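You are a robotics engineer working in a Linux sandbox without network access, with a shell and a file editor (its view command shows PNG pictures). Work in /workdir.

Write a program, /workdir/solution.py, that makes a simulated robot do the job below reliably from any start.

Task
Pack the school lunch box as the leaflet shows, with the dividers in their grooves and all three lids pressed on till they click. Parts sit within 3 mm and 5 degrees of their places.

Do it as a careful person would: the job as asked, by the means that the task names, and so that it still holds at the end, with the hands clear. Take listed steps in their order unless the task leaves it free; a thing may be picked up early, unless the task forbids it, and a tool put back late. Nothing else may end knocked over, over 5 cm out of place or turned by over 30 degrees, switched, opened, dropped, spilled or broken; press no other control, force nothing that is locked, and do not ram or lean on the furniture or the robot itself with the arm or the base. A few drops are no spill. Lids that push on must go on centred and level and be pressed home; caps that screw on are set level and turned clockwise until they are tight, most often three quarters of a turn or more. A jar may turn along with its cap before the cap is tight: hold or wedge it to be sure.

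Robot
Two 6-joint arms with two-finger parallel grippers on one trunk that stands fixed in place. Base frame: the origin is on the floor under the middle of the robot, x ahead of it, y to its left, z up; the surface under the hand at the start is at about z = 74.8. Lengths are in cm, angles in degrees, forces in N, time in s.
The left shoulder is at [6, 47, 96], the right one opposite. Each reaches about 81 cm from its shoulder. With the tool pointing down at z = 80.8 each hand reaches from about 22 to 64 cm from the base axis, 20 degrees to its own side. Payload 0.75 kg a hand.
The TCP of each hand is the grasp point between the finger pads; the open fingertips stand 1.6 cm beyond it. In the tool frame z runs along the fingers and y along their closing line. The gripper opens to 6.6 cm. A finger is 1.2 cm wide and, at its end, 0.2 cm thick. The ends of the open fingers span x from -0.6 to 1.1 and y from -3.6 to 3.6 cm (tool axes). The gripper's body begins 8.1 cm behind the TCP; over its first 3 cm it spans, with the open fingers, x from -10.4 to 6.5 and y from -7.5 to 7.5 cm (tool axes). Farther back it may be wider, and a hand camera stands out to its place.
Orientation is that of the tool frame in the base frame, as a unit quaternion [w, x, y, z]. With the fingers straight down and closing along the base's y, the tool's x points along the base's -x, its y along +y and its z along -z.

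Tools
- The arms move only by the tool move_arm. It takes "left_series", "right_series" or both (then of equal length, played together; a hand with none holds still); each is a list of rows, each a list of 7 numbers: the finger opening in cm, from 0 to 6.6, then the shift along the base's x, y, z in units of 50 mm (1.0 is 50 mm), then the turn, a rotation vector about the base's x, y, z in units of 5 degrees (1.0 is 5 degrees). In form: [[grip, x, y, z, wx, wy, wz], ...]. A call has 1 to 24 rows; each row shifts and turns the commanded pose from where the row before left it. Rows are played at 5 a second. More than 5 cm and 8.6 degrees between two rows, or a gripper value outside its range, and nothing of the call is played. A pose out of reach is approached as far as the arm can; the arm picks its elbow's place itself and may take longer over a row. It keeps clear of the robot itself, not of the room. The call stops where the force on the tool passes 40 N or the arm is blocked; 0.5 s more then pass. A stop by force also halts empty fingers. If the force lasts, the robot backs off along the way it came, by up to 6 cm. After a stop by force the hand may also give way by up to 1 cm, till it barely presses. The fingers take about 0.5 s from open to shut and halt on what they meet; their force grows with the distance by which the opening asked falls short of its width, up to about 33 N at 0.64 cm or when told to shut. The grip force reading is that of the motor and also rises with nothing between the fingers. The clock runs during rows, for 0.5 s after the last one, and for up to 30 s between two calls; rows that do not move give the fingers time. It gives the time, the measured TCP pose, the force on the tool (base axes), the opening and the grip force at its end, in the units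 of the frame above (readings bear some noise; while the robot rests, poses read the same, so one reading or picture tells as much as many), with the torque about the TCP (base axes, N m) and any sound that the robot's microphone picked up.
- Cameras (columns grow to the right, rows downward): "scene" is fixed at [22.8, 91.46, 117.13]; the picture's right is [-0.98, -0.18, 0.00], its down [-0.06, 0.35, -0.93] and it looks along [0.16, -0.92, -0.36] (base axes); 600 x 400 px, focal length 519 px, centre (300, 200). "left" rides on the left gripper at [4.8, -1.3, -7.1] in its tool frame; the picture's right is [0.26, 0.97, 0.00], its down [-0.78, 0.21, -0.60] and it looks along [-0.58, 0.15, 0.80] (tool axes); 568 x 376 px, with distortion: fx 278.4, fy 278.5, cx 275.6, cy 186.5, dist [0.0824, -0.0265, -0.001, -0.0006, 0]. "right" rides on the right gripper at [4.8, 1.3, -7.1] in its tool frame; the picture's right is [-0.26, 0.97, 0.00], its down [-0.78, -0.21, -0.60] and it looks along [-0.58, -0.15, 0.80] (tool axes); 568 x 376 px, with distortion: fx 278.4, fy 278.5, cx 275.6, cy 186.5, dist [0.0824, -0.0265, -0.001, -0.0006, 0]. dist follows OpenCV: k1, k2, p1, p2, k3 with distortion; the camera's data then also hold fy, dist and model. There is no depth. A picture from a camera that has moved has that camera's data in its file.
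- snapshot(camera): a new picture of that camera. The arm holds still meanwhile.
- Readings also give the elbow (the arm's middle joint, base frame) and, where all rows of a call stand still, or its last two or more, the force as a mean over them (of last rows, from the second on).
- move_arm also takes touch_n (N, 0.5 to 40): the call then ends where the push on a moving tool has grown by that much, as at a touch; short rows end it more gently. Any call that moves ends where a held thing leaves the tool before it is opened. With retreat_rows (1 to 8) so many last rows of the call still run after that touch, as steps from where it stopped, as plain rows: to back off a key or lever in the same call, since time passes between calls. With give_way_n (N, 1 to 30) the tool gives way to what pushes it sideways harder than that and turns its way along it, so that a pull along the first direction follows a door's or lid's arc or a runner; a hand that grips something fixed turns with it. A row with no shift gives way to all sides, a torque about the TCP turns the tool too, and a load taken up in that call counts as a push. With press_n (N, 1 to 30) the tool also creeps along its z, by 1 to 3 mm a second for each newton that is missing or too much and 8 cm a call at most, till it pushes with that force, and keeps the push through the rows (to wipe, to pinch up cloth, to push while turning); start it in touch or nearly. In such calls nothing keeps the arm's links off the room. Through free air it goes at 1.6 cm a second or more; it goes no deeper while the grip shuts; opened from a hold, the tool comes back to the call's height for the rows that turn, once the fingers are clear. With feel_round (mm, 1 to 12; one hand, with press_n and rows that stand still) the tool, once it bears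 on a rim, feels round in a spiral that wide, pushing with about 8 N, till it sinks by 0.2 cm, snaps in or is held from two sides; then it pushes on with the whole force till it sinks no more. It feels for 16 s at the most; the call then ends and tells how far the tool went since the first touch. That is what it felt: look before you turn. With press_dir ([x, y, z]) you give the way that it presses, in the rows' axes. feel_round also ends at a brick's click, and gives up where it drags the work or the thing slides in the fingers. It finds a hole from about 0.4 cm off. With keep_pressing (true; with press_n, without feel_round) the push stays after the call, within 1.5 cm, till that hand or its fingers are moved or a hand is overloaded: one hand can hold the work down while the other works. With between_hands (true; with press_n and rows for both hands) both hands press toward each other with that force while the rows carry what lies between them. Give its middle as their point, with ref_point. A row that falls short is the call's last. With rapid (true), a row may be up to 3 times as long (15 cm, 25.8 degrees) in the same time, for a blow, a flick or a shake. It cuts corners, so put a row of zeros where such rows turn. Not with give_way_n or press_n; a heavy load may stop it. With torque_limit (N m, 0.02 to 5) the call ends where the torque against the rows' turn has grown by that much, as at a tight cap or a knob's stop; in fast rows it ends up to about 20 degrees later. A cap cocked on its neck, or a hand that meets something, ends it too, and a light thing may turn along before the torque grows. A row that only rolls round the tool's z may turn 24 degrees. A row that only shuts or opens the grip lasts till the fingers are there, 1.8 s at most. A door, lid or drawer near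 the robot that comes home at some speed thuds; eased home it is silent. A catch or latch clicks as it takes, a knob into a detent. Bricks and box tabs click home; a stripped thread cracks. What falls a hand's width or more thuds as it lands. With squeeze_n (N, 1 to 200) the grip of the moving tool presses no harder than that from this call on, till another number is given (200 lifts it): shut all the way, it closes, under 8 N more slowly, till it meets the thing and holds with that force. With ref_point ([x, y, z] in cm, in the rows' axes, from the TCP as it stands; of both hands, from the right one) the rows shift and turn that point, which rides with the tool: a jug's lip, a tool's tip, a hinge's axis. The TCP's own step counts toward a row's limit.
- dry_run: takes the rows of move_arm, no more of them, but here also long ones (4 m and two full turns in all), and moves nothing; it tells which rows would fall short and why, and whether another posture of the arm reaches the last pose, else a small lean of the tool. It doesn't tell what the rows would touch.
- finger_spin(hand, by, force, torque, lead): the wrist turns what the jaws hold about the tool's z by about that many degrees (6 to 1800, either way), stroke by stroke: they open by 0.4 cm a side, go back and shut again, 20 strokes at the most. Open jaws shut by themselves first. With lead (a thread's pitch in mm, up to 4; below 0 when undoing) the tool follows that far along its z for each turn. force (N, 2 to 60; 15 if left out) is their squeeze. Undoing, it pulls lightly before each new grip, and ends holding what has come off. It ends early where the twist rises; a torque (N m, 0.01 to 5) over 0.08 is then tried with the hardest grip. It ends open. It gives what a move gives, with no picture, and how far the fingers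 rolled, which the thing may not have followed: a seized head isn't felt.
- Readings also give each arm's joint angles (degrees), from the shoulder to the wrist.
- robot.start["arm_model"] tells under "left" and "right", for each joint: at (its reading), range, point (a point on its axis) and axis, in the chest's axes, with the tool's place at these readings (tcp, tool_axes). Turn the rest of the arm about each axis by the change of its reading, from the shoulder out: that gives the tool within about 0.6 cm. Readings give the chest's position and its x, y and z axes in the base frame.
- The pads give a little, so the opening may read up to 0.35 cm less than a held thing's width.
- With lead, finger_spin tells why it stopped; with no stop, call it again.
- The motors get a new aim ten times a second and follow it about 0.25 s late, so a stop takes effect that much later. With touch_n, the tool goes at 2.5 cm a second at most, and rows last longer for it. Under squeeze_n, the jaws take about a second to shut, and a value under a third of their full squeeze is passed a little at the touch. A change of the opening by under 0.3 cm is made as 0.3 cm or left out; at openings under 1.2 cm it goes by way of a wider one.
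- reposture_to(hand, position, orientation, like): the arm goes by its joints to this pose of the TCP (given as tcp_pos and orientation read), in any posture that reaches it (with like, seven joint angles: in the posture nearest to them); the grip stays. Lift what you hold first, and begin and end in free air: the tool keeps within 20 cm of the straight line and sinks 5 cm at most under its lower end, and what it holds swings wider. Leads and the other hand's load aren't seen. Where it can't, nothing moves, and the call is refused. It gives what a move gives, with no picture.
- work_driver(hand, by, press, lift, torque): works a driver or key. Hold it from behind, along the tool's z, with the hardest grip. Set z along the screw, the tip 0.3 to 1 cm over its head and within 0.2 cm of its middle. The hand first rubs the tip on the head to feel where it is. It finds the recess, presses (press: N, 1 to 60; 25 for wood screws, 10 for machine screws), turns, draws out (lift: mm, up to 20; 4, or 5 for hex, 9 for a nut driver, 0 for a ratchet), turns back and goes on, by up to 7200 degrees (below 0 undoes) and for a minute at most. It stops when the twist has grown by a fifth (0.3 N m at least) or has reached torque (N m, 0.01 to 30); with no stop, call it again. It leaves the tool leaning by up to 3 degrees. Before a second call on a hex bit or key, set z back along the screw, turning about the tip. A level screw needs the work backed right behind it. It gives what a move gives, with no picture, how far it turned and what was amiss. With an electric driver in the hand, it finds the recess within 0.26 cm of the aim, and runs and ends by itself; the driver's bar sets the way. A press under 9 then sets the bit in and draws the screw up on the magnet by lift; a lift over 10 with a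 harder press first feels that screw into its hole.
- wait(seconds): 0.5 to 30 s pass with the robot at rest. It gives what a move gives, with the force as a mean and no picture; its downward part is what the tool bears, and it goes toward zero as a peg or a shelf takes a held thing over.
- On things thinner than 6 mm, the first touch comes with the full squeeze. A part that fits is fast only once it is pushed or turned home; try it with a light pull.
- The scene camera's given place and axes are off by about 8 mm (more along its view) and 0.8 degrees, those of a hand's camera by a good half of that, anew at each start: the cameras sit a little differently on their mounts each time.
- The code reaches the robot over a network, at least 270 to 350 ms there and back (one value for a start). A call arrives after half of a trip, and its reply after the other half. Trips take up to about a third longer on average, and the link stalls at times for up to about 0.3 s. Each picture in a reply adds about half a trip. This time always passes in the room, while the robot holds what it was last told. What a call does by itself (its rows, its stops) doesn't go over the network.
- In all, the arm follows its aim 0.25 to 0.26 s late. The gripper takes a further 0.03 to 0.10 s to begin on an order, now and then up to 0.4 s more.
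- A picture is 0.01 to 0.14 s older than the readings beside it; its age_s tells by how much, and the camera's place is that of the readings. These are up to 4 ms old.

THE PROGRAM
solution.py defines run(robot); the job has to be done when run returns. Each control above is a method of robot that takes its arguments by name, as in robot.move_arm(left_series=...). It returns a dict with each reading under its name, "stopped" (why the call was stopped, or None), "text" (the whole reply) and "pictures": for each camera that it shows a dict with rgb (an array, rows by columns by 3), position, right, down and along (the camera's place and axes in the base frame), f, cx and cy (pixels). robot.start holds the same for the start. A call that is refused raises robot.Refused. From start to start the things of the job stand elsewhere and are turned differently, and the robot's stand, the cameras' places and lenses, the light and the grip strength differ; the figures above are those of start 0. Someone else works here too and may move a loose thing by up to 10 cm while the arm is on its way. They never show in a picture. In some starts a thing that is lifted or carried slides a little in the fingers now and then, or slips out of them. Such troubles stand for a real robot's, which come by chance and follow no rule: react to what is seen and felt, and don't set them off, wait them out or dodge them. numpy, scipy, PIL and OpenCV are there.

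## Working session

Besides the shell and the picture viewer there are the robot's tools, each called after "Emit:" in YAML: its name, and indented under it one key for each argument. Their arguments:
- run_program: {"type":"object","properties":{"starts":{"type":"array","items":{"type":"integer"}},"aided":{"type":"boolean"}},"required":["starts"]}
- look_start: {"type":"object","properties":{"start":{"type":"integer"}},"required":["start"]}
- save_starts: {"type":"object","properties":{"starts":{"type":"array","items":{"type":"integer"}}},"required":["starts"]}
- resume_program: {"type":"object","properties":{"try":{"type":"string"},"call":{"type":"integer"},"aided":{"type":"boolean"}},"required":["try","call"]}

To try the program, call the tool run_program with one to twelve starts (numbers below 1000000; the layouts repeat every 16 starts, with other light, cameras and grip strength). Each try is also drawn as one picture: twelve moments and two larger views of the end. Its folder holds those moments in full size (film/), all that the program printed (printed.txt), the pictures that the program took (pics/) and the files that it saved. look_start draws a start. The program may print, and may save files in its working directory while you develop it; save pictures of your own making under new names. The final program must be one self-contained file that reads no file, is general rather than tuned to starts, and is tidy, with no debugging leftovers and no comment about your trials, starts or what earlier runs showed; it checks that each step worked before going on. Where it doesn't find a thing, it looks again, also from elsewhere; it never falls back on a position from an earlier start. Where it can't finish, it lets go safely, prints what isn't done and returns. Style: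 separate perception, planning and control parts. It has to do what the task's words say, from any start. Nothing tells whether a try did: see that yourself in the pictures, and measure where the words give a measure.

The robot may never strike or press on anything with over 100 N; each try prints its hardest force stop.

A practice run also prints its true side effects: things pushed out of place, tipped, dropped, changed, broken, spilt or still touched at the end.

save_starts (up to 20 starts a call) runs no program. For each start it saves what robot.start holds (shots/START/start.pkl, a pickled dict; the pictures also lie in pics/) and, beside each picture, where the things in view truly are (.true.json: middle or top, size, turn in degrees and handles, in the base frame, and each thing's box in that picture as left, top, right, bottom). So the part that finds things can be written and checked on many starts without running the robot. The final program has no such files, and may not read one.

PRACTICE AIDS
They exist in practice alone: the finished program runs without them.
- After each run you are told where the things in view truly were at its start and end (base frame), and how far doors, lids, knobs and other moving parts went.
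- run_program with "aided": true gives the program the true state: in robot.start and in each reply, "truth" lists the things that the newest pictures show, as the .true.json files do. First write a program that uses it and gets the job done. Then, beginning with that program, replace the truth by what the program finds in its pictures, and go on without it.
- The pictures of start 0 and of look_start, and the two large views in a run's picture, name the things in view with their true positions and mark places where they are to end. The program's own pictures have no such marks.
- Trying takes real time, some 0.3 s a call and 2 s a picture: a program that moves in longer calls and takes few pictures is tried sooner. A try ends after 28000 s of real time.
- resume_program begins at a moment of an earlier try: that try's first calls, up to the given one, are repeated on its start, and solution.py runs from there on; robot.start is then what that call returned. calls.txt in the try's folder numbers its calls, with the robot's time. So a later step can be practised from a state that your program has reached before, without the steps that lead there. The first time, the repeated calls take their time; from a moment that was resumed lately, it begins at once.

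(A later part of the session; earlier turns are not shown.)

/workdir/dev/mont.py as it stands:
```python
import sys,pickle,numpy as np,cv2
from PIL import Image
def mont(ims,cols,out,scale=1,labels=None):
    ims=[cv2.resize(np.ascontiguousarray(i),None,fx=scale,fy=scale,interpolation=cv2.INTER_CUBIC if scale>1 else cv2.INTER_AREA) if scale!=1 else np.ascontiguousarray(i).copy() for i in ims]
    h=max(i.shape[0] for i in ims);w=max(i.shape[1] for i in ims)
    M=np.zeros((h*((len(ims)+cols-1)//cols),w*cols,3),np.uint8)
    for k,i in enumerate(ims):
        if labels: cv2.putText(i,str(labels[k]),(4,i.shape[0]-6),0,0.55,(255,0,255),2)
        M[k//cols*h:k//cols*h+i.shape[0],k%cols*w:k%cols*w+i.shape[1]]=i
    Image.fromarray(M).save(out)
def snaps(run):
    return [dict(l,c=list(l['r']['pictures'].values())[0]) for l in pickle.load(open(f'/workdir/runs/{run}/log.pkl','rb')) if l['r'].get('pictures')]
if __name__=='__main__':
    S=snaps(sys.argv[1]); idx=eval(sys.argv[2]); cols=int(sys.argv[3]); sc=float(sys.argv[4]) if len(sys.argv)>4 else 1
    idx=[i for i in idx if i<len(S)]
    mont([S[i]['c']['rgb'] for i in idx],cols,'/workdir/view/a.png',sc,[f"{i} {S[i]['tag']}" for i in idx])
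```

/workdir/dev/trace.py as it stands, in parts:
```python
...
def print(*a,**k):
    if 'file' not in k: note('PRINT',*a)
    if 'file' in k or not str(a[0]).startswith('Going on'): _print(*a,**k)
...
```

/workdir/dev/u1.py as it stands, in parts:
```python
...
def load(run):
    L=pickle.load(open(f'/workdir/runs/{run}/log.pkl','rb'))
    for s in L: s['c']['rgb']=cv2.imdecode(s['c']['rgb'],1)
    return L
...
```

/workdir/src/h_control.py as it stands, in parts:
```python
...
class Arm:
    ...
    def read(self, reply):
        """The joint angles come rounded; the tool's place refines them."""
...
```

```bash
cd /workdir && cat src/i_skills.py
```

```text
# =============================================================================
# Control: looking, taking, setting down and pressing
# =============================================================================
class Trouble(Exception):
    """A step didn't work out."""


def other(side):
    return SIDES[1 - SIDES.index(side)]


class Mover:
    """Moves the two arms about without touching anything, and takes their pictures."""

    def __init__(self, robot, scene):
        self.robot, self.scene = robot, scene
        self.arms = {side: Arm(robot, hand) for side, hand in scene.hands.items()}

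    def check(self, arm, stopped):
        if stopped and "left the tool" in stopped and arm.hand.held:
            self.miss_load(arm)
        if stopped:
            raise Trouble(f"the {arm.side} arm was stopped ({stopped})")

    def miss_load(self, arm):
        """The held thing is gone: it will have to be looked for."""
        thing, arm.hand.held = arm.hand.held, None
        self.scene.belief.attach(thing, None)
        thing.sightings = 0
        raise Trouble(f"the {thing.kind.name} slipped out of the fingers")

    def go(self, arm, tool, pace=1.0):
        self.check(arm, arm.go(tool, pace))

    def arrive(self, arm, tool, pace, free=True):
        """Go to a pose, and again while the readings tell that the soft joints fell short of it."""
        for _ in range(4):
            self.check(arm, arm.go(tool, pace, free=free))
            miss = (arm.pose - tool)[:3, 3]
            if np.linalg.norm(miss[:2]) < 0.12 and abs(miss[2]) < (0.2 if free else 0.4):
                return

    def cruising_height(self, arm, tool):
        """The TCP's height at which the hand and its load pass over everything."""
        tops = [apply(thing.pose, thing.kind.wire)[:, 2].max() for thing in self.scene.known()
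                if not self.scene.holder(thing)]
        points = np.vstack([solid.corners for solid in gripper(OPEN)])
        if arm.hand.held:
            points = np.vstack([points, apply(arm.hand.held.local, arm.hand.held.kind.wire)])
        return max(tops + [TABLE + 6.2]) + 1.8 - (points @ tool[2, :3]).min()

    def rise(self, arm, height=0.0):
        height = max(height, self.cruising_height(arm, arm.pose))
        if arm.pose[2, 3] < height - 0.5:
            self.go(arm, shifted(arm.pose, Z * (height - arm.pose[2, 3])), 1.5)
        if arm.adrift:
            arm.anchor(tool_at(arm.side, arm.joints.aim(arm.hand.flange.readings, 0)))

    def make_ready(self, arm):
        """Lift a hand clear and, if it is empty, open it so that its camera sees well."""
        self.rise(arm)
        if not arm.hand.held and arm.grip < OPEN:
            arm.set_grip(OPEN, squeeze_n=200)

    def travel(self, arm, tool):
        """Go up, over and down to a pose; the other arm makes way if it has to."""
        height = max(self.cruising_height(arm, arm.pose), self.cruising_height(arm, tool))
        self.rise(arm, height)
        over = shifted(tool, Z * max(0, height - tool[2, 3]))
        path = self.route(arm, over)
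        idle = self.arms[other(arm.side)]
        if not all(arms_apart(arm.side, step, idle.side, idle.pose) for step in path[::2] + [tool]):
            self.park(idle)
        self.check(arm, arm.follow(path, 2.5 if arm.hand.held else 3.5))
        if over[2, 3] > tool[2, 3]:
            self.go(arm, tool, 1.5)

    def route(self, arm, goal):
        """A free way to a pose: the direct one, or one that draws the hand in first."""
        obstacles = Obstacles(self.scene)
        for share in (0, 0.25, 0.5):
            ends = [shifted(end, share * (SHOULDERS[arm.side] + 20 * X - end[:3, 3]) * [1, 1, 0])
                    for end in (arm.pose, goal)]
            middle = sweep(arm.side, *ends)
            if middle and all(obstacles.clearance(step, OPEN) > 0.3 for step in middle[1:-1:2]):
                return line(arm.pose, ends[0])[:-1] + middle + line(ends[1], goal)[1:]
        raise Trouble(f"the {arm.side} arm has no free way")

    def park(self, arm):
        sign = 1 if arm.side == "left" else -1
        home = pose((28, 38 * sign, 103), leaning(-20 * sign, 0))
        if gap(arm.pose, home)[0] > 2:
            self.rise(arm)
            self.check(arm, arm.follow(self.route(arm, home)))

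    def view(self, arm):
        picture = Picture(self.robot.snapshot(camera=arm.side)["pictures"][arm.side])
        arm.read_camera(picture)
        self.scene.belief.doubt(arm.hand.flex, [0.03, 0.03, 0.03, 0.06, 0.06, 0.06])
        return View(self.scene, picture, arm.hand.camera)

    def view_from(self, arm, target, distance, swing, lean, row=130):
        """A view of a target, or None if the arm can't get there."""
        tool = viewpoint(arm.hand, target, distance, swing, lean, row)
        if (posture_cost(arm.side, tool, 0) > 4 or tool[2, 3] < self.cruising_height(arm, tool) + 1
                or Obstacles(self.scene).clearance(tool, OPEN) < 1):
            return None
        self.make_ready(arm)
        self.travel(arm, tool)
        return self.view(arm)


class Surveyor:
    """Finds the things, and how the arms' readings are off."""
    ROUND_THE_BOX = [(34, 5, 10), (26, 37, 5), (26, -38, 10), (30, -13, -10), (24, 0, 25), (32, 42, 22),
                     (27, 17, -5), (30, -53, 20), (33, -23, 25), (34, 0, 25), (30, 17, 28), (38, 0, 25),
                     (37, 20, 30), (37, -20, 30), (43, 0, 22), (43, 30, 25), (43, -30, 25)]
    OVER_A_SIDE = [((-2, 29), 40, 0, 0), ((-13, 18), 32, 0, -10), ((-10, 36), 32, -35, -10), ((7, 27), 32, 20, 12),
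                   ((-13, 2), 32, 0, 5), ((-2, 27), 36, -50, 0), ((-4, 30), 36, 50, 0), ((4, 40), 30, 0, 10),
                   ((0, 0), 36, 0, 15), ((-12, 48), 30, 30, -10), ((-12, 28), 26, 60, 0), ((8, 12), 34, 0, 22)]

    def __init__(self, mover):
        self.mover, self.scene = mover, mover.scene
        self.middle = None

    def begin(self):
        for arm in self.mover.arms.values():
            self.mover.park(arm)
        first = self.find_box()
        for side in (first, other(first)):
            self.calibrate(self.mover.arms[side])
        self.middle = self.scene.box.place
        self.find_mats()
        self.look_around(self.scene.parts)

    def find_box(self):
        box = self.scene.box
        box.sightings = 0
        for (x, y), swing, side in itertools.product([(46, 0), (46, 20), (46, -20), (58, 0), (34, 0)], (0, 35), SIDES):
            view = self.mover.view_from(self.mover.arms[side], np.array([x, y, TABLE]), 42, swing, 12, 150)
            if view:
                self.scene.search(view, [box], np.array([x, y]), 35)
            if box.sightings:
                return side
        raise Trouble("the box isn't to be seen")

    def calibrate(self, arm):
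        """Pictures of the box from several sides tell where the hand's camera and fingers truly are."""
        pictures, sightings, located = [], 0, False
        for distance, swing, lean in self.ROUND_THE_BOX:
            view = self.mover.view_from(arm, self.scene.box.place + Z, distance, swing, lean)
            if view:
                sightings += bool(self.scene.follow(view, self.scene.box))
                pictures.append(view.picture)
                located = located or (len(pictures) > 3 and self.scene.locate_fingers(arm.hand, pictures))
            if sightings > 4 and located:
                return
        if sightings < 2:
            raise Trouble(f"the {arm.side} hand can't be calibrated on the box")

    def views(self, near=None):
        """Views of the table from one place after another, first of one spot if given, and what each is aimed at."""
        places = [(side, self.middle + (x, y * sign, 2), *manner) for (x, y), *manner in self.OVER_A_SIDE
                  for side, sign in (("left", 1), ("right", -1))]
        if near is not None:
            side = min(SIDES, key=lambda side: np.linalg.norm(near - SHOULDERS[side]))
            places = [(side, np.r_[near[:2], TABLE + 2], *manner) for manner in self.ROUND_THE_BOX[:12:2]] + places
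        for side, target, *manner in places:
            view = self.mover.view_from(self.mover.arms[side], target, *manner, 160)
            if view:
                yield view, target

    def find_mats(self):
        table_map = TableMap()
        for count, (view, _) in enumerate(self.views(), 1):
            self.scene.track(view, self.scene.box)
            table_map.add(view)
            if count >= 4 and self.scene.settle_mats(table_map):
                return
        raise Trouble("the board and the tray aren't to be seen")

    def look_around(self, things, near=None):
        """Look till each of some things has been seen twice; False if one wasn't seen at all."""
        scene = self.scene
        for view, target in self.views(near):
            for thing in scene.known():
                if scene.track(view, thing) is False and thing in things:
                    thing.sightings = max(min(thing.sightings, 3) - 2, 0)
            scene.search(view, [thing for thing in things if not thing.sightings], target, 35)
            if all(thing.sightings > 1 for thing in things):
                break
        return all(thing.sightings for thing in things)


class Handler:
    """Takes things, sets them down, drags and presses them."""
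    CLOSE_BY = [(24, 0, 0), (26, 0, 12), (30, 0, 20), (36, 0, 25), (42, 0, 25)]

    def __init__(self, mover):
        self.mover, self.scene, self.arms = mover, mover.scene, mover.arms

    @property
    def clicks(self):
        return sum(arm.clicks for arm in self.arms.values())

    def look(self, arm, thing, afresh=False):
        """Track the box, a thing and its neighbours; whether the thing showed, or None if the picture can't tell."""
        view, scene = self.mover.view(arm), self.scene
        near = [part for part in scene.known() if np.linalg.norm(part.place - thing.place) < part.kind.radius + 11]
        seen = {part: scene.follow(view, part) for part in dict.fromkeys([scene.box, thing, *near])}
        if afresh and scene.reconsider(view, thing):
            return True
        return seen[thing]

    def inspect(self, thing):
        """Look at a thing from above with both hands, and from more sides if that leaves doubt."""
        verdicts = []
        for arm in self.arms.values():
            self.mover.make_ready(arm)
        for turned, arm in itertools.product((0, 45, -45), self.arms.values()):
            tools = [viewpoint(arm.hand, thing.middle, distance, swing + turned, lean, 150)
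                     for distance, swing, lean in self.CLOSE_BY]
            tool = next((tool for tool in tools if posture_cost(arm.side, tool, 0) < 3), None)
            if tool is not None:
                self.mover.travel(arm, tool)
                verdicts.append(self.look(arm, thing))
            if abs(verdicts.count(True) - verdicts.count(False)) > 1:
                break
        if verdicts.count(True) <= verdicts.count(False):
            self.lose(thing)

    def lose(self, thing):
        thing.sightings = 0
        raise Trouble(f"the {thing.kind.name} isn't where it should be")

    def post(self, arm, points):
        """Bring the idle hand to where it can watch, unless it sees well enough already."""
        idle = self.arms[other(arm.side)]
        tool = plan_post(self.scene, idle.hand, arm.hand, points)
        if tool is None:
            self.mover.park(idle)
            return None
        distance, angle = gap(idle.pose, tool)
        if distance > 1.5 or angle > 5:
            self.mover.rise(idle)
            path = self.mover.route(idle, tool)
            if not all(arms_apart(idle.side, step, arm.side, arm.pose) for step in path[::2]):
                self.mover.park(idle)
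                path = self.mover.route(idle, tool)
            self.mover.check(idle, idle.follow(path))
        return idle

    def close_in(self, thing, grasp):
        """Bring the open fingers round a thing, looking twice on the way; False if the grasp no longer fits."""
        arm, planned, verdicts = self.arms[grasp.side], grasp.tool_on(thing), []
        self.mover.rise(arm)
        arm.set_grip(grasp.opening, squeeze_n=200)
        self.mover.travel(arm, shifted(planned, Z * RISE))
        for height in (thing.kind.height + 1.2 - apply(grasp.hold, FINGERTIP)[2], 0):
            verdicts.append(self.look(arm, thing, afresh=not verdicts and thing.kind is not BOX and not thing.parent))
            if verdicts[-1] is False or verdicts == [None, None]:
                self.lose(thing)
            tool = grasp.tool_on(thing)
            distance, angle = gap(tool, planned)
            if distance > 1.5 or angle > 10 or Obstacles(self.scene, [thing]).clearance(tool, grasp.opening) < -0.2:
                return False
            self.mover.arrive(arm, shifted(tool, Z * height), 1.0)
        return True

    def shut(self, arm, thing, grasp):
        grip = GRIPS[thing.kind]
        arm.set_grip(0, 9 if grip.squeeze < 20 else 4, squeeze_n=grip.squeeze)
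        if not max(grip.width - 0.7 - 0.6 * grip.spare, 0.08) < arm.hand.opening < grip.width + 0.45:
            arm.set_grip(grasp.opening, 4)
            self.lose(thing)

    def take(self, thing, grasp, lift=2.0):
        """Grip a thing and lift it; False if that has to be planned anew."""
        arm = self.arms[grasp.side]
        if not self.close_in(thing, grasp):
            return False
        self.shut(arm, thing, grasp)
        off = step_of(grasp.hold @ inverse(arm.pose) @ thing.pose @ grasp.first_turn) * [1, 0, 1, 0, 1, 0]
        self.scene.belief.reset(thing, arm.hand.tool, inverse(grasp.hold) @ nudge(off), [0.12, 0.05, 0.12, 0.6, 1.5, 0.6])
        arm.hand.held = thing
        self.mover.go(arm, shifted(arm.pose, Z * lift), 0.7)
        self.check_hold(arm)
        return True

    def check_hold(self, arm):
        """Look at the held thing; the opening tells whether it is still there."""
        thing = arm.hand.held
        if arm.hand.opening < max(GRIPS[thing.kind].width - 2, 0.05):
            self.mover.miss_load(arm)
        self.look(arm, thing)

    def watch(self, arm, watcher):
        self.check_hold(arm)
        if watcher:
            self.look(watcher, arm.hand.held)

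    def servo(self, arm, goal, offset, tolerance, watcher):
        """Bring the held thing to a pose in a goal's frame, by what both cameras show."""
        thing = arm.hand.held
        lever = DEG * thing.kind.radius * (1 if thing.kind.period else 0.5)
        for attempt in range(7):
            self.watch(arm, watcher)
            miss = step_of(inverse(goal.pose @ offset) @ thing.pose)
            if max(np.abs(miss[:2]).max(), abs(miss[2]) / 2, np.abs(miss[3:]).max() * lever) < tolerance * 1.15 ** attempt:
                return
            if np.linalg.norm(miss[:2]) > 1.5:
                break
            self.mover.go(arm, goal.pose @ offset @ inverse(thing.local), 0.5)
        raise Trouble(f"the {thing.kind.name} can't be lined up with its place")

    def carry(self, arm, goal, offset):
        """Take the held thing to a pose in a goal's frame, where the other hand can watch it."""
        thing, box = arm.hand.held, self.scene.box
        for attempt in range(4):
            tool = goal.pose @ offset @ inverse(thing.local)
            if not within_reach(arm.side, tool):
                break
            self.mover.travel(arm, shifted(tool, Z * max(self.mover.cruising_height(arm, tool) - tool[2, 3], 0)))
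            watcher = goal.base and self.post(arm, apply(goal.pose @ offset, thing.kind.wire[::10]))
            sightings = box.sightings
            self.watch(arm, watcher)
            tool = goal.pose @ offset @ inverse(thing.local)
            if goal.base and box.sightings == sightings and not attempt:
                self.inspect(box)
            elif np.linalg.norm((tool - arm.pose)[:2, 3]) < 1.5:
                self.mover.go(arm, tool)
                return watcher
        raise Trouble(f"the {thing.kind.name} can't be brought to its place")

    def let_go(self, arm, goal, fall):
        """Open the fingers a little and draw them up; the thing is then believed at its goal's height."""
        thing, grip = arm.hand.held, GRIPS[arm.hand.held.kind]
        off = step_of(inverse(goal.pose) @ thing.pose) * [1, 1, 0, 0, 0, 1]
        arm.set_grip(min(grip.release, arm.hand.opening + 1.3), 5)
        arm.hand.held = None
        slack = 0.12 + 0.1 * fall
        self.scene.belief.reset(thing, goal.base, goal.local @ nudge(off), [slack, slack, 0.1, 0.7, 0.7, 1 + fall])
        self.mover.go(arm, shifted(arm.pose, Z * 3.0), 0.7)
        self.mover.rise(arm)

    def set_down(self, arm, goal, over):
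        """Lower the held thing from a height over its goal as far as the fingers fit, and let go."""
        thing, grip = arm.hand.held, GRIPS[arm.hand.held.kind]
        watcher = self.carry(arm, goal, pose(Z * over))
        if goal.base:
            self.servo(arm, goal, pose(Z * over), 0.1 if thing.kind in LIDS else 0.15, watcher)
        fall = min(Obstacles(self.scene).drop(goal.pose @ inverse(thing.local), grip.release), over)
        if goal.base and fall + 0.6 < over and thing.kind not in LIDS:
            self.mover.go(arm, goal.pose @ pose(Z * (fall + 0.5)) @ inverse(thing.local), 0.7)
            self.servo(arm, goal, pose(Z * (fall + 0.5)), 0.1, watcher)
        self.mover.arrive(arm, goal.pose @ pose(Z * (fall + 0.05)) @ inverse(thing.local), 0.4, free=False)
        if goal.base and thing.kind is BOX_LID:
            self.seat(arm, goal, watcher)
        self.let_go(arm, goal, fall)

    def seat(self, arm, goal, watcher):
        """See that the held lid has gone over the rim all round; if it rides on the rim, work it about a little."""
        lid, round_about = arm.hand.held, ring(0.3, -0.25, 10)
        for _ in range(2):
            self.scene.belief.doubt(self.scene.box, [0.1, 0.1, 0, 0, 0, 0.3])
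            self.scene.belief.doubt(lid, [0, 0, 0.05, 0, 0.7, 0])
            self.watch(arm, watcher)
            _, height, _, tilt = goal.miss(lid)
            if height + 8 * tilt * DEG < 0.5:
                return
            tools = [goal.pose @ pose(shift) @ inverse(lid.local) for shift in [*round_about, round_about[0], Z * -0.1]]
            self.mover.check(arm, arm.follow([arm.pose] + tools, 0.12, False))
        raise Trouble(f"the {lid.kind.name} rides on the rim")

    def shift(self, thing, grasp, goal):
        """Put right a thing that stands a little off its goal."""
        if self.take(thing, grasp, 0.15):
            arm = self.arms[grasp.side]
            self.servo(arm, goal, pose(Z * 0.1), 0.08, self.post(arm, apply(goal.pose, thing.kind.wire[::10])))
            self.let_go(arm, goal, 0)
            self.inspect(thing)

    def slot_in(self, arm, goal):
        """Put a divider in its grooves: one corner goes first and feels for the wall, which lines up the other."""
        thing = arm.hand.held
        half, rim = thing.kind.wire[:, 0].max(), BOX.height - BOX_FLOOR
        if thing.kind is LONG_DIVIDER:
            lead = np.sign(goal.pose[0, 0])
        else:
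            lead = np.sign(goal.local[1, 0] * goal.local[1, 3])

        def tipped(angle, past, depth):
            """The leading edge is that far past its place where it crosses the rim, and that deep under it."""
            return pose((lead * (half + past), 0, rim), about_y(lead * angle)) @ pose((-lead * half, 0, -depth))

        angle = 0.65 / half / DEG
        watcher = self.carry(arm, goal, tipped(angle, -0.2, -0.6))
        self.servo(arm, goal, tipped(angle, -0.2, -0.6), 0.1, watcher)
        to_tool = inverse(thing.local)
        self.mover.go(arm, goal.pose @ tipped(angle, -0.15, 0.7) @ to_tool, 0.4)
        steps = [tipped(angle, 0.25, 0.7), tipped(angle / 2, 0.33, 0.75), tipped(0, 0.38, 0.9), tipped(0, 0.33, 1.6)]
        self.mover.check(arm, arm.follow([arm.pose] + [goal.pose @ step @ to_tool for step in steps], 0.15, False))
        self.scene.belief.doubt(self.scene.box, [0.25, 0.25, 0, 0, 0, 0.7])
        self.scene.belief.doubt(thing, [0.05, 0, 0.05, 0, 1.0, 0])
        self.watch(arm, watcher)
        miss = step_of(inverse(goal.pose) @ thing.pose)
        if abs(miss[4]) * DEG * half > 0.3 or miss[2] > rim - 1.0 or abs(miss[1]) > 0.35:
            raise Trouble(f"the {thing.kind.name} missed its grooves")
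        self.mover.check(arm, arm.go(shifted(arm.pose, Z * (0.1 - miss[2])), 0.5, free=False))
        self.let_go(arm, goal, 0)

    def drag(self, goal):
        """Slide the box to a goal by one of its walls."""
        box, grasp = self.scene.box, plan_drag(self.scene, goal)
        if grasp is None:
            raise Trouble("the box can't be gripped")
        if not self.close_in(box, grasp):
            return
        arm = self.arms[grasp.side]
        self.shut(arm, box, grasp)
        on_hand = inverse(arm.pose) @ box.pose
        stopped = arm.go(goal @ inverse(on_hand), 0.8, free=False)
        reached = arm.pose @ on_hand
        self.scene.belief.reset(box, None, flat_pose(*reached[:2, 3], TABLE, yaw_of(reached)), Scene.FLAT * [1, 1, 1, 1, 1, 0.6])
        arm.set_grip(grasp.opening, 4)
        self.mover.check(arm, stopped)
        self.inspect(box)

    def touch(self, thing, point):
        """Set the shut fingers of the better arm on a point of a thing's top."""
        plan = plan_touch(self.scene, apply(thing.pose, point), [thing])
        if plan is None:
            raise Trouble(f"the {thing.kind.name} can't be reached with a fingertip")
        arm, on_thing = self.arms[plan[0]], inverse(thing.pose) @ plan[1]
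        self.mover.rise(arm)
        arm.set_grip(0, squeeze_n=200)
        self.mover.travel(arm, shifted(plan[1], Z * 1.5))
        if self.look(arm, thing) is False or gap(thing.pose @ on_thing, plan[1])[0] > 1.5:
            self.lose(thing)
        self.mover.arrive(arm, shifted(thing.pose @ on_thing, Z * 0.4), 0.5)
        self.mover.check(arm, arm.go(shifted(thing.pose @ on_thing, Z * -0.15), 0.3, free=False))
        return arm

    def withdraw(self, arm):
        self.mover.go(arm, shifted(arm.pose, Z * 2.0), 0.7)
        self.mover.make_ready(arm)

    def press(self, lid, forces):
        """Press on the middle of a lid, harder each time, till it clicks."""
        arm, clicks = self.touch(lid, Z * lid.kind.height), self.clicks
        for force in forces:
            if arm.push(force) or self.clicks > clicks:
                break
        self.scene.belief.doubt(lid, [0.1, 0.1, 0.2, 1, 1, 0])
        self.scene.belief.doubt(lid.parent, [0.15, 0.15, 0, 0, 0, 0])
        self.withdraw(arm)

    def slide(self, thing, point, goal, tolerance):
        """Slide a flat thing along under a fingertip on a point of it, till that point is seen over a goal."""
        arm = self.touch(thing, point)
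        tool, stopped = shifted(arm.pose, Z * -0.25), None
        for _ in range(6):
            shift, before = (goal.pose[:3, 3] - apply(thing.pose, point)) * [1, 1, 0], arm.pose
            if stopped or np.linalg.norm(shift) < tolerance:
                break
            stopped = arm.follow(line(tool, shifted(tool, shift)), 0.6, False)
            tool, moved = shifted(tool, shift), (arm.pose - before)[:3, 3] * [1, 1, 0]
            thing.local = shifted(thing.local, moved @ (thing.parent.pose[:3, :3] if thing.parent else np.eye(3)))
            self.scene.belief.doubt(thing, Scene.FLAT * [1, 1, 0, 0, 0, 1] * min(0.3 + np.linalg.norm(shift) / 3, 2))
            self.look(arm, thing)
        self.scene.belief.doubt(thing, [0.2, 0.2, 0, 0, 0, 1])
        self.withdraw(arm)
        self.mover.check(arm, stopped)
        self.inspect(thing)
```

```bash
cd /workdir && ls dev runs | head -120 && cat dev/trace.py dev/ed.py dev/build.sh dev/u1.py dev/stub.py
```

```text
dev:
a10.py
a6.py
a7.py
a8.py
a9.py
an.py
b1.py
b2.py
b3.py
b4.py
b5.py
b6.py
b7.py
b8.py
base0.py
build.sh
c1.py
cam.py
core1.py
ed.py
fit0.py
kin0.py
lab.py
mont.py
nt.sh
stub.py
t1.py
t10.py
t11.py
t12.py
t13.py
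t2.py
t3.py
t4.py
t5.py
t6.py
t7.py
t8.py
t9.py
trace.py
u1.py
u2.py
u3.py
v1.py
x1.py
x2.py
x3.py
x4.py
x5.py
x6.py
x7.py

runs:
002_start1
003_start0
004_start1
005_start0
006_start0
006_start4
006_start9
007_start14
007_start4
007_start6
008_start5
009_start21
009_start5
010_start5
011_start0
011_start1
011_start10
011_start12
011_start13
011_start15
011_start2
011_start9
012_start1
012_start10
012_start13
013_start13
014_start1
014_start10
014_start13
015_start1
015_start10
016_start32
016_start33
016_start34
016_start35
016_start36
016_start37
016_start38
016_start39
016_start40
016_start41
016_start42
016_start43


# ---------------------------------------------------------------- development tracing
import pickle, time, traceback
np.set_printoptions(precision=2, suppress=True, linewidth=200)
class Trace:
    NAMES={'lunch box':'teal lunch box','sandwich':'sandwich quarter','purple pot':'purple snack pot','yellow pot':'yellow snack pot','muffin':'chocolate muffin','box lid':'lunch box lid','closed purple pot':'purple snack pot','closed yellow pot':'yellow snack pot'}
    def __init__(s): s.f=open('notes.txt','w'); s.truth={}; s.log=[]; s.t=0; s.calls=0; s.depth=0; s.t0=time.time(); s.npic=0; s.scene=None
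    def note(s,*a): print(f'{s.calls:4d} {s.t:5.0f}'+' '*s.depth,*a,file=s.f); s.f.flush()
    def take(s,r):
        names={t['name'] for t in r.get('truth',[])}
        for n in names: s.truth[n]=[t for t in r['truth'] if t['name']==n]
    def true(s,thing):
        ts=s.truth.get(s.NAMES.get(thing.kind.name,thing.kind.name))
        return min(ts,key=lambda t:np.linalg.norm(np.array(t['centre'])-thing.middle)) if ts else None
    def rel(s,thing):
        t=s.true(thing); b=s.true(s.scene.box)
        if not t or not b: return ''
        B=flat_pose(*b['centre'][:2],74.8,b['yaw']+90)
        if thing is s.scene.box: return f"true {t['centre'][:2]} {t['yaw']+90:.0f} est {thing.place[:2]} {yaw_of(thing.pose):.1f}"
        L=inverse(s.scene.box.pose)@thing.pose
        return f"true {apply(inverse(B),t['centre'])} foot {t['foot_top_z'][0]-74.8:.1f} y{t['yaw']:.0f} t{t['tilt']} est {apply(inverse(s.scene.box.pose),thing.middle)} y{yaw_of(L):.1f} t{tilt_of(L):.1f}"
TR=Trace(); note=TR.note
class Spy:
    def __init__(s,robot): s.r=robot; s.start=robot.start; s.Refused=robot.Refused; TR.take(robot.start)
    def __getattr__(s,name):
        def call(**kw):
            r=getattr(s.r,name)(**kw); TR.calls+=name!='snapshot'; TR.t=r.get('t',TR.t); TR.take(r)
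            if name=='snapshot': TR.npic+=1
            else:
                x=[l for l in r['text'].split('\n') if not l.startswith(('t:','left_','right_','chest','stops so','left joints allow','right joints allow')) and l.strip()]
                if x: note('REPLY',' | '.join(x)[:330])
            return r
        return call
def short(v):
    if isinstance(v,Thing): return v.kind.name
    if isinstance(v,(Arm,Hand)): return v.side
    if isinstance(v,Grasp): y,l=yaw_and_lean(v.hold); return f'<{v.side} c{v.cost:.1f} at{v.hold[:2,3]} y{y:.0f} l{-l[1]:.0f} t{yaw_of(v.first_turn):.0f},{yaw_of(v.last_turn):.0f}>'
    if isinstance(v,Goal): return f'goal{v.local[:3,3]}'
    if isinstance(v,np.ndarray) and v.shape==(4,4): return f'P{v[:3,3]}'
    if isinstance(v,(list,tuple)): return '['+','.join(short(x) for x in v[:6])+']'
    if isinstance(v,(Scene,View)): return ''
    return str(v)[:60]
def traced(owner,name,after=None,head=True):
    f=owner[name] if isinstance(owner,dict) else getattr(owner,name); skip=0 if isinstance(owner,dict) else 1
    def g(*a,**k):
        if head: note(name,*[short(x) for x in a[skip:]]); TR.depth+=1
        try: r=f(*a,**k)
        except Exception as e:
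            if head: TR.depth-=1; note('!!',name,repr(e)[:200])
            raise
        if head: TR.depth-=1
        if after: after(r,*a,**k)
        return r
    if isinstance(owner,dict): owner[name]=g
    else: setattr(owner,name,g)
def _view(r,s,arm):
    _fits.clear()
    sc=s.scene; TR.scene=sc; d=r.picture.data
    TR.log.append(dict(side=arm.side,call=TR.calls,c={**d,'rgb':cv2.imencode('.png',np.asarray(d['rgb']))[1]},cam=arm.hand.camera.pose,
        tools={k:(h.tool.pose,h.opening) for k,h in sc.hands.items()},things=[(t.kind.name,t.pose,t.sightings) for t in sc.things],truth=dict(TR.truth),mats=[m.pose for m in sc.mats]))
traced(Mover,'view',_view,False)
_fits=[]
def _fit(r,*a,**k): _fits.append(r)
traced(View,'fit',_fit,False)
def _track(r,s,view,thing):
    f=_fits[-1] if len(_fits)==1 else max(_fits[-3:],key=lambda f:f.matched); n=len(_fits); _fits.clear()
    if r is False or (r is None and f.expected>=(20 if f.visible>.2 else 55)) or (r and s.holder(thing)):
        note(f'  #{len(TR.log)-1}',TR.log[-1]['side'][0],thing.kind.name,r,f'{f.matched}/{f.expected} v{f.visible:.2f}',TR.rel(thing) if r else '')
traced(Scene,'track',_track,False)
def _adopt(r,s,view,thing,c): _fits.clear(); note(f'  #{len(TR.log)-1} adopt',thing.kind.name,f'm{c[0]:.2f}',thing.place,f'y{yaw_of(thing.pose):.0f} t{tilt_of(thing.pose):.0f}',(TR.true(thing) or {}).get('centre',''))
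traced(Scene,'adopt',_adopt,False)
traced(Scene,'locate_fingers',lambda r,s,h,p:note('fingers',r,step_of(inverse(camera_mount(h.side))@h.camera.local)),False)
traced(TableMap,'mat',lambda r,*a:note('mat',r[0][:2,3],'%.0f %.2f'%(yaw_of(r[0]),r[1])),False)
traced(Scene,'settle_mats',lambda r,s,m:note('mats',r,'edges %.1f %.1f'%(s.near_edge,s.far_edge),[t['centre'] for n in ('white draining board','grey snack board') for t in TR.truth.get(n,[])]),False)
def _go(r,s,target,*a,**k):
    e=(s.pose-target)[:3,3]
    if np.abs(e).max()>.3: note('  go',s.side,'err',e,s.reply[s.side+'_ft_force'])
traced(Arm,'go',_go,False)
traced(Arm,'set_grip',lambda r,s,w,*a,**k:note('  grip',s.side,w,'->',s.hand.opening,s.reply[s.side+'_finger_force']) if w==0 else None,False)
traced(Arm,'push',lambda r,s,f:note('  push',f,s.pose[:3,3]),False)
traced(Arm,'anchor')
for n in ('take','set_down','slot_in','drag','shift','slide','press'): traced(Handler,n)
traced(Handler,'servo',lambda r,s,arm,goal,off,*a:note('  servo',step_of(inverse(goal.pose@off)@arm.hand.held.pose)),False)
traced(Handler,'seat')
_let_go=Handler.let_go
def let_go(s,arm,goal,fall):
    t=arm.hand.held
    if goal.base: s.mover.view(arm) if DEVLOOK else 0; note('LETGO',t.kind.name,'fall %.2f'%fall,TR.rel(t))
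    _let_go(s,arm,goal,fall)
Handler.let_go=let_go; DEVLOOK=True
traced(Handler,'inspect',lambda r,s,t:note('INSPECT',t.kind.name,TR.rel(t)),False)
traced(Surveyor,'calibrate',lambda r,s,arm:note('offsets',arm.hand.flange.offsets,TR.rel(s.scene.box)))
traced(Surveyor,'look_around',lambda r,s,ts,*a,**k:note('found',r,[(t.kind.name,t.sightings) for t in ts if t.sightings<2]))
traced(Job,'pack',lambda r,s,st:note('DONE',st.thing.kind.name,TR.rel(st.thing)),False)
for n in ('move_to','put_back'): traced(Job,n)
_print=print
def print(*a,**k):
    if 'file' not in k: note('PRINT',*a)
    if 'file' in k or not str(a[0]).startswith('Going on'): _print(*a,**k)
_run=run
def run(robot):
    try: _run(Spy(robot))
    except Exception: note(traceback.format_exc()); _print('CRASH',traceback.format_exc()[-600:])
    finally:
        note('END real',round(time.time()-TR.t0),'cpu',round(time.process_time()),'pictures',TR.npic); pickle.dump(TR.log,open('log.pkl','wb')); pickle.dump(TR.moves,open('moves.pkl','wb'))
TR.moves=[]
_follow=Arm.follow
def follow(s,path,pace=3.5,free=True,**k):
    rec=dict(side=s.side,call=TR.calls,start=s.hand.flange.readings.copy(),target=s.hand.readings_for(path[-1]),terms=s.joints.terms.copy(),free=free,pace=pace,held=s.hand.held and s.hand.held.kind.name)
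    play=s.play
    def p(commands,**o): rec['commands']=np.array([joints_for(s.side,c) for c in commands]); return play(commands,**o)
    s.play=p
    try: r=_follow(s,path,pace,free,**k)
    finally: del s.play
    rec.update(end=s.hand.flange.readings.copy(),stopped=r,force=s.reply[s.side+'_ft_force']); TR.moves.append(rec); return r
Arm.follow=follow
def sub(path, old, new, count=1):
    path='/workdir/src/'+[f for f in __import__('os').listdir('/workdir/src') if f.startswith(path)][0]
    s=open(path).read()
    assert s.count(old)>=1, (path, old)
    assert count!=1 or s.count(old)==1, (path, old, s.count(old))
    open(path,'w').write(s.replace(old,new))
def cut(path, start, end, new=''):
    path='/workdir/src/'+[f for f in __import__('os').listdir('/workdir/src') if f.startswith(path)][0]
    s=open(path).read(); assert s.count(start)==1,(start,s.count(start)); a=s.index(start); b=s.index(end,a+1) if end else len(s)
    open(path,'w').write(s[:a]+new+s[b:])
#!/bin/bash
cd /workdir
cat src/*.py dev/trace.py "$@" > solution.py && python3 -m py_compile solution.py && rm -rf __pycache__
exec(open('/workdir/dev/an.py').read())
def load(run):
    L=pickle.load(open(f'/workdir/runs/{run}/log.pkl','rb'))
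    for s in L: s['c']['rgb']=cv2.imdecode(s['c']['rgb'],1)
    return L
def sheet(ims,cols,name,scale=1):
    ims=[cv2.resize(i,None,fx=scale,fy=scale,interpolation=cv2.INTER_AREA) if scale!=1 else i for i in ims]
    h=max(i.shape[0] for i in ims); w=max(i.shape[1] for i in ims)
    ims=[np.pad(i,((0,h-i.shape[0]),(0,w-i.shape[1]),(0,0))) for i in ims]
    while len(ims)%cols: ims.append(np.zeros_like(ims[0]))
    im=np.vstack([np.hstack(ims[k:k+cols]) for k in range(0,len(ims),cols)])
    cv2.imwrite(f'/workdir/tmp/{name}.png',im[...,::-1])
def label(im,t):
    im=np.ascontiguousarray(im).astype(np.uint8).copy(); cv2.putText(im,str(t),(4,18),0,.6,(255,255,0),2); return im
def wires(s,im=None,kinds=None):
    p=Picture(s['c']); im=(s['c']['rgb'] if im is None else im).copy()
    K={k.name:k for k in globals().values() if isinstance(k,Kind)}
    for n,P,k in s['things']:
        if k and (kinds is None or n in kinds):
            a=apply(inverse(s['cam'])@P,K[n].wire); a=a[a[:,2]>1]
            for x in p.pixels(a[::3]):
                if abs(x).max()<2000: cv2.circle(im,tuple(np.round(x).astype(int).tolist()),0,(255,0,0),-1)
    return im
KINDS={k.name:k for k in list(globals().values()) if isinstance(k,Kind)}
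NAMES={'lunch box':'teal lunch box','sandwich':'sandwich quarter','purple pot':'purple snack pot','yellow pot':'yellow snack pot','muffin':'chocolate muffin','box lid':'lunch box lid'}
class FakeHand: pass
def parts_of(s,idx,P=None):
    n,Q,_=s['things'][idx]; P=Q if P is None else P; p=Picture(s['c'])
    bodies=[(t,fingers(o)+(PALM if k!=s['side'] else [])) for k,(t,o) in s['tools'].items()]
    bodies+=[(q,KINDS[m].body) for j,(m,q,k) in enumerate(s['things']) if k and j!=idx and m!='mat']
    screens=[(inverse(a)@s['cam'],b) for a,b in bodies]
    return p,View(None,p,None).outlines(KINDS[n],screens)(inverse(s['cam'])@P)
exec(open('/workdir/dev/an.py').read())
import re,ast,time
NAMES={'lunch box':'teal lunch box','sandwich':'sandwich quarter','purple pot':'purple snack pot','yellow pot':'yellow snack pot','muffin':'chocolate muffin','box lid':'lunch box lid'}
def layouts():
    out={}
    for l in open('/workdir/truths.txt'):
        m=re.match(r'== start (\d+)',l)
        if m: cur=out[int(m[1])]=[]; continue
        m=re.match(r'\s+(.*?)\s+(\[.*?\]) (\[.*?\]) (\S+) (\S+)',l)
        if m: cur.append((m[1],ast.literal_eval(m[2]),ast.literal_eval(m[3]),float(m[4]),float(m[5])))
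    return out
class R: 
    start=pickle.load(open('/workdir/shots/0/start.pkl','rb')); Refused=KeyError
def make(n,lay):
    job=Job(R); sc=job.scene; lay=list(lay)
    b=[t for t in lay if t[0]=='teal lunch box'][0]; bx,by=b[1][:2]
    for m,name,dy in zip(sc.mats,('white draining board','grey snack board'),(30,-30)):
        t=[t for t in lay if t[0]==name]
        m.local=flat_pose(*t[0][1][:2],TABLE,t[0][3]+90) if t else flat_pose(bx,by+dy,TABLE); m.sightings=1
        if not t and dy>0:
            l=[t for t in lay if t[0]=='lunch box lid']
            if l: m.local=flat_pose(*l[0][1][:2],TABLE,wrap(l[0][3]+90,180))@flat_pose(-5.2,0,0)
    sc.near_edge=bx-19.7; sc.far_edge=bx+17.5
    for th in sc.things:
        t=[t for t in lay if t[0]==NAMES.get(th.kind.name,th.kind.name)]
        if not t: print('  missing',th.kind.name); continue
        t=t[0]; lay.remove(t); yaw=t[3]+(0 if th.kind is BOX_LID else 90)
        if th.kind is LONG_DIVIDER: yaw=t[3]-90
        P=flat_pose(*t[1][:2],t[1][2]-t[2][2]/2,yaw)
        if t[4]>3:
            c=[r for r,s in sc.rests(th.kind,P) if s is Scene.LEANING]
            if c: P=c[0]
        th.local=P; th.sightings=3
    H=job.handler; log=[]
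    def g(gr): y,l=yaw_and_lean(gr.hold); return f'{gr.side[0]}{gr.cost:.0f}/l{-l[1]:.0f}'
    def take(thing,grasp,lift=2):
        hand=sc.hands[grasp.side]; hand.held=thing; log.append(f'{thing.kind.name}:{g(grasp)}'); return True
    def set_down(arm,goal,over=0):
        t=arm.hand.held; arm.hand.held=None; t.parent,t.local=goal.base,goal.local
        if not goal.base: log[-1]+=f'->ASIDE{goal.pose[:2,3]}'
    def drag(goal): log.append(f'DRAG{goal[:2,3]} {g(plan_drag(sc,goal))}'); sc.box.local=goal
    def press(lid,f): job.mover.arms['left'].clicks+=1; assert plan_touch(sc,apply(lid.pose,Z*lid.kind.height),[lid])
    def slide(thing,point,goal,tol):
        p=apply(thing.pose,point); shift=goal.pose[:3,3]-p; assert plan_touch(sc,p,[thing]); d=p+shift-(thing.place+0.35*shift); d[2]=0; d/=np.linalg.norm(d)
        thing.local=flat_pose(*(p+shift-d*abs(point[0]))[:2],thing.place[2],np.arctan2(d[1],d[0])/DEG); log.append(f'SLIDE{thing.place[:2]}')
    H.take,H.set_down,H.slot_in,H.drag,H.press,H.slide=take,set_down,set_down,drag,press,slide
    H.inspect=lambda t:None; job.surveyor.begin=lambda:None
    job.surveyor.look_around=lambda *a:False
    return job,log
if __name__=='__main__':
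    L=layouts()
    for n in map(int,sys.argv[1:]):
        job,log=make(n,L[n]); t=time.time(); Job.MOVES=10
        try: job.work()
        except Trouble as e: log.append(f'FAIL {e}')
        print(n,f'{time.time()-t:.0f}s',' | '.join(log).replace('divider','d').replace('sandwich','sw').replace('purple','P').replace('yellow','Y'),flush=True)
```

View /workdir/start0/pics/000_scene.png

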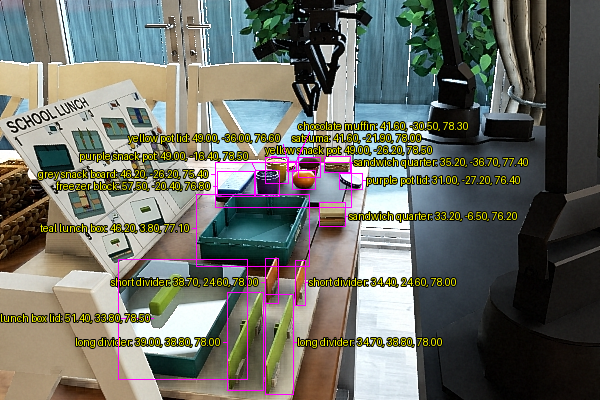

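```bash
cd /workdir && grep -n "REPLY" runs/016_start35/notes.txt | grep -v heard | head -8 | cut -c1-420; grep -n "REPLY" runs/016_start41/notes.txt | grep -v heard | head -8 | cut -c1-420; cat > tmp/q.py <<'E'
exec(open('/workdir/dev/an.py').read())
import glob
rows=[]
for f in sorted(glob.glob('/workdir/runs/01[3-6]_*/moves.pkl')):
    for m in pickle.load(open(f,'rb')):
        c=m['commands']; k=c[:,2].argmax()
        if c[k,2]>143: rows.append((f[14:26],m['call'],m['side'],np.round(c[k]),np.round(m['end']-m['target'],1)))
for r in rows[:60]: print(*r)
E
python3 tmp/q.py
```

```text
147: 216   782  REPLY right hand out of reach, approached as far as the arm can: row 7 (row 7: the arm would meet the robot's body; short by 0.3 cm and 0.0 degrees)
149: 217   783  REPLY right hand out of reach, approached as far as the arm can: row 1 (row 1: joint 6 at its end (1 is at the shoulder); short by 0.9 cm and 1.0 degrees)
151: 219   788  REPLY right hand out of reach, approached as far as the arm can: row 2 (row 2: joint 6 at its end (1 is at the shoulder); short by 2.9 cm and 2.0 degrees)
153: 221   794  REPLY right hand out of reach, approached as far as the arm can: row 2 (row 2: joint 6 at its end (1 is at the shoulder); short by 2.5 cm and 2.0 degrees)
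161: 231   843  REPLY right hand out of reach, approached as far as the arm can: row 9 (row 9: the arm would meet the robot's body; short by 0.6 cm and 0.0 degrees)
228: 276   990  REPLY right hand out of reach, approached as far as the arm can: row 8 (row 8: the arm would meet the robot's body; short by 0.0 cm and 3.0 degrees)
229: 277   990  REPLY right hand out of reach, approached as far as the arm can: row 1 (row 1: the arm would meet the robot's body; short by 0.0 cm and 3.0 degrees)
230: 278   992  REPLY right hand out of reach, approached as far as the arm can: row 1 (row 1: the arm would meet the robot's body; short by 0.0 cm and 3.0 degrees)
232: 283  1016  REPLY right hand out of reach, approached as far as the arm can: row 7 (row 7: the arm would meet the robot's body; short by 0.0 cm and 8.0 degrees)
233: 288  1040  REPLY right hand out of reach, approached as far as the arm can: row 3 (row 3: the arm would meet the robot's body; short by 0.1 cm and 3.0 degrees)
234: 289  1041  REPLY right hand out of reach, approached as far as the arm can: row 1 (row 1: the arm would meet the robot's body; short by 0.0 cm and 3.0 degrees)
235: 290  1042  REPLY right hand out of reach, approached as far as the arm can: row 1 (row 1: the arm would meet the robot's body; short by 0.0 cm and 3.0 degrees)
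236: 291  1044  REPLY right hand out of reach, approached as far as the arm can: row 2 (row 2: the arm would meet the robot's body; short by 0.0 cm and 3.0 degrees)
016_start32/ 340 right [ 57.   4. 143. -71.  31. 119.] [ 0.   0.  -0.2  1.3 -0.1 -1.1]
016_start32/ 379 right [ 56.   1. 147. -84.  33. 128.] [ 0.3  0.1  0.2 -0.5  0.3  0.4]
016_start32/ 380 right [ 56.   4. 146. -87.  32. 132.] [ 0.3  0.2 -0.1 -0.1  0.4  0.5]
016_start32/ 381 right [ 56.   1. 146. -84.  33. 129.] [-0.   0.1  0.2 -0.8  0.1  0.5]
016_start32/ 383 right [ 57.   3. 144. -80.  35. 128.] [-0.3 -0.5  0.2  0.4 -0.2 -0.7]
016_start35/ 207 right [  4. -16. 156.  35.  16. 168.] [-0.3  0.6  0.2  2.1 -0.7 -2.3]
016_start35/ 209 right [  5. -16. 156.  36.  16. 167.] [-0.1  0.1  0.1  3.5 -0.7 -3.7]
016_start35/ 210 right [  2.  -4. 158.  80.  13. 121.] [  1.4  -5.9  -0.1 -20.7  -0.6  21.5]
016_start35/ 211 right [  2.  -4. 157.  80.  13. 120.] [  1.3  -5.6  -0.1 -19.3  -0.4  20.2]
016_start35/ 212 right [  1.  -1. 157.  89.  14. 111.] [  1.   -5.2  -0.1 -19.4  -0.2  20.6]
016_start35/ 213 right [  1.  -1. 158.  89.  14. 111.] [  0.6  -6.3   0.  -22.5   0.1  23.6]
016_start35/ 214 right [  1.   5. 159. 119.  16.  80.] [  1.3 -17.4  -0.3 -68.3  -3.9  70.7]
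016_start35/ 216 right [  1.   2. 159. 111.  15.  89.] [  0.5 -20.9  -1.4 -85.5  -0.3  87.4]
016_start35/ 218 right [  0.   3. 159. 110.  15.  89.] [  0.1 -21.7  -1.3 -84.1   0.3  85. ]
016_start35/ 220 right [  0.   3. 159. 107.  15.  92.] [ -1.5 -23.4  -2.  -88.8   2.4  88.4]
016_start35/ 224 right [  4. -25. 158.  30.  42. 142.] [-11.7   1.5 -14.1   5.   16.5 -15.7]
016_start35/ 226 right [-14. -29. 152.  14.  57. -70.] [ -2.5  -3.4 -12.4  -2.   21.7  -1.2]
016_start35/ 228 right [ -80.  -51.  164.   25.   84. -120.] [  9.1  -0.9 -14.5  -0.7  14.4  13.8]
016_start35/ 229 right [ 74. -45. 169. -30.  60.  95.] [-18.2 -19.   -9.    7.1  18.4 -33.6]
016_start35/ 232 right [ 71. -52. 155. -21.  79.  77.] [ -6.2   5.4 -15.2   2.8  19.2  -7.2]
016_start35/ 245 right [ 14.  -4. 147.  -5.  33.  31.] [ -7.   -6.4  -7.5   6.6  22.1 -13.4]
016_start35/ 246 right [ 15.  -3. 147.  -5.  32.  31.] [ -6.7  -6.9  -7.3   6.6  21.9 -13.2]
016_start35/ 247 right [ 15.   7. 149.  -9.  21.  36.] [ -6.9 -11.   -4.4   9.9  23.  -17.2]
016_start35/ 248 right [ 15.   7. 149.  -9.  21.  36.] [ -6.5 -10.7  -4.1   9.5  22.7 -16.9]
016_start35/ 249 right [ 15.   8. 149.  -9.  21.  36.] [ -6.3 -10.6  -3.7   9.4  22.7 -16.7]
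016_start35/ 250 right [ 15.   8. 150.  -9.  20.  37.] [ -6.2 -10.6  -3.3   9.5  22.4 -16.8]
016_start35/ 251 right [ 16.  14. 150. -13.  14.  40.] [ -6.2 -12.2  -1.5  12.8  22.3 -20.4]
016_start35/ 252 right [ 16.  14. 150. -13.  14.  41.] [ -6.  -12.1  -1.1  12.8  22.4 -20.6]
016_start35/ 253 right [ 15.  12. 151.  -9.  17.  35.] [ -6.1 -12.1  -0.6  12.9  22.2 -20.8]
016_start35/ 254 right [ 14.  11. 151.  -7.  19.  32.] [ -5.6 -11.8  -0.4  12.6  22.2 -20.4]
016_start35/ 257 right [ 10.   1. 149.  -1.  37.  20.] [-4.8 -4.9 -4.5  0.7 20.4 -7.3]
016_start37/ 385 right [ 55.  -2. 144. -48.  39. 112.] [-0.4  0.3 -0.2  1.1 -0.1 -0.8]
016_start37/ 386 right [ 55.   1. 144. -50.  38. 115.] [-0.4  0.  -0.3  1.2 -0.1 -1.2]
016_start37/ 387 right [ 55.  -1. 143. -47.  39. 112.] [-0.2 -0.   0.3  0.8 -0.1 -0.7]
016_start37/ 389 right [ 54.  -1. 143. -47.  37. 107.] [-0.3 -0.4  0.7 -0.  -0.7 -0.2]
016_start37/ 392 right [ 54. -46. 147.  -1.  69.  13.] [ 0.3  0.8 -0.  -0.4  0.1  0.6]
016_start37/ 394 right [ 25. -41. 150.   7.  63. -29.] [ 0.6 -0.3  0.2 -0.4 -0.3  1. ]
016_start37/ 395 right [ 11. -27. 147.  11.  56. -63.] [ 0.1  0.5 -0.2  0.2  0.4  0.2]
016_start37/ 496 right [ 43.   0. 145. -25.  24.  -7.] [ 0.2  0.1 -0.1 -0.4  0.   0.6]
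016_start37/ 497 right [ 41.   9. 147. -39.  14.   6.] [ 0.   0.1 -0.1 -1.1  0.2  1.6]
016_start37/ 499 right [ 41.   7. 146. -38.  14.   6.] [ 0.2  0.1  0.1 -1.2 -0.2  1.5]
016_start37/ 500 right [ 42.   1. 145. -27.  19.  -5.] [ 0.2 -0.2  0.1 -0.4  0.2  1. ]
016_start39/ 228 right [ 35. -12. 149. -30.  33. -27.] [ 0.1  0.1 -0.  -0.9 -0.2  0.9]
016_start39/ 229 right [ 35. -10. 150. -30.  33. -27.] [ 0.1  0.4  0.1 -0.9 -0.4  1.4]
016_start39/ 230 right [ 34.  -1. 151. -43.  23. -12.] [ 0.  -0.1 -0.  -0.7 -0.   0.9]
016_start39/ 231 right [ 34.  -1. 151. -42.  23. -12.] [ 0.   0.2 -0.1 -1.  -0.2  1.3]
016_start39/ 232 right [ 34.  -2. 151. -42.  23. -13.] [-0.1 -0.  -0.1 -0.9 -0.   1. ]
016_start39/ 233 right [ 35.  -1. 151. -42.  23. -13.] [ 0.3  0.1 -0.2 -0.7 -0.   1. ]
016_start39/ 234 right [ 34.   6. 152. -57.  18.   3.] [-0.4 -0.1  0.1 -0.8 -0.1  1. ]
016_start39/ 235 right [ 34.   6. 152. -57.  18.   3.] [0.  0.1 0.  0.1 0.2 0.1]
016_start39/ 237 right [ 34.   5. 152. -56.  19.   1.] [-0.1  0.2 -0.1 -0.4 -0.3  0.1]
016_start39/ 238 right [ 34.  -1. 151. -42.  23. -13.] [-0.1  0.2 -0.1  0.7 -0.  -0.9]
016_start39/ 239 right [ 36. -12. 146. -22.  37. -36.] [-0.1 -0.6  0.2  0.8 -0.1 -0.9]
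016_start41/ 217 right [ 19. -44. 148.  -4.  67.  -2.] [-0.3 -0.3  0.2  0.1  0.3 -0.3]
016_start41/ 219 right [-12. -41. 151.   2.  61. -36.] [ 0.6  0.4 -0.1 -0.5 -0.2  0.8]
016_start41/ 220 right [-23. -30. 149.   5.  56. -60.] [-0.2  0.1 -0.2  0.2  0.3 -0.2]
016_start41/ 222 right [  4.  -8. 143. -19.  33.  47.] [-0.1 -0.1 -0.1 -0.1  0.2  0.3]
016_start41/ 223 right [  5.   1. 146. -26.  22.  55.] [ 0.2  0.4 -0.3 -0.9  0.1  0.8]
016_start41/ 224 right [  5.   6. 147. -35.  16.  64.] [-0.1  0.3 -0.3 -0.8  0.1  0.4]
016_start41/ 225 right [  5.   5. 147. -34.  16.  63.] [ 0.  -0.  -0.1  0.5 -0.  -0.3]
```

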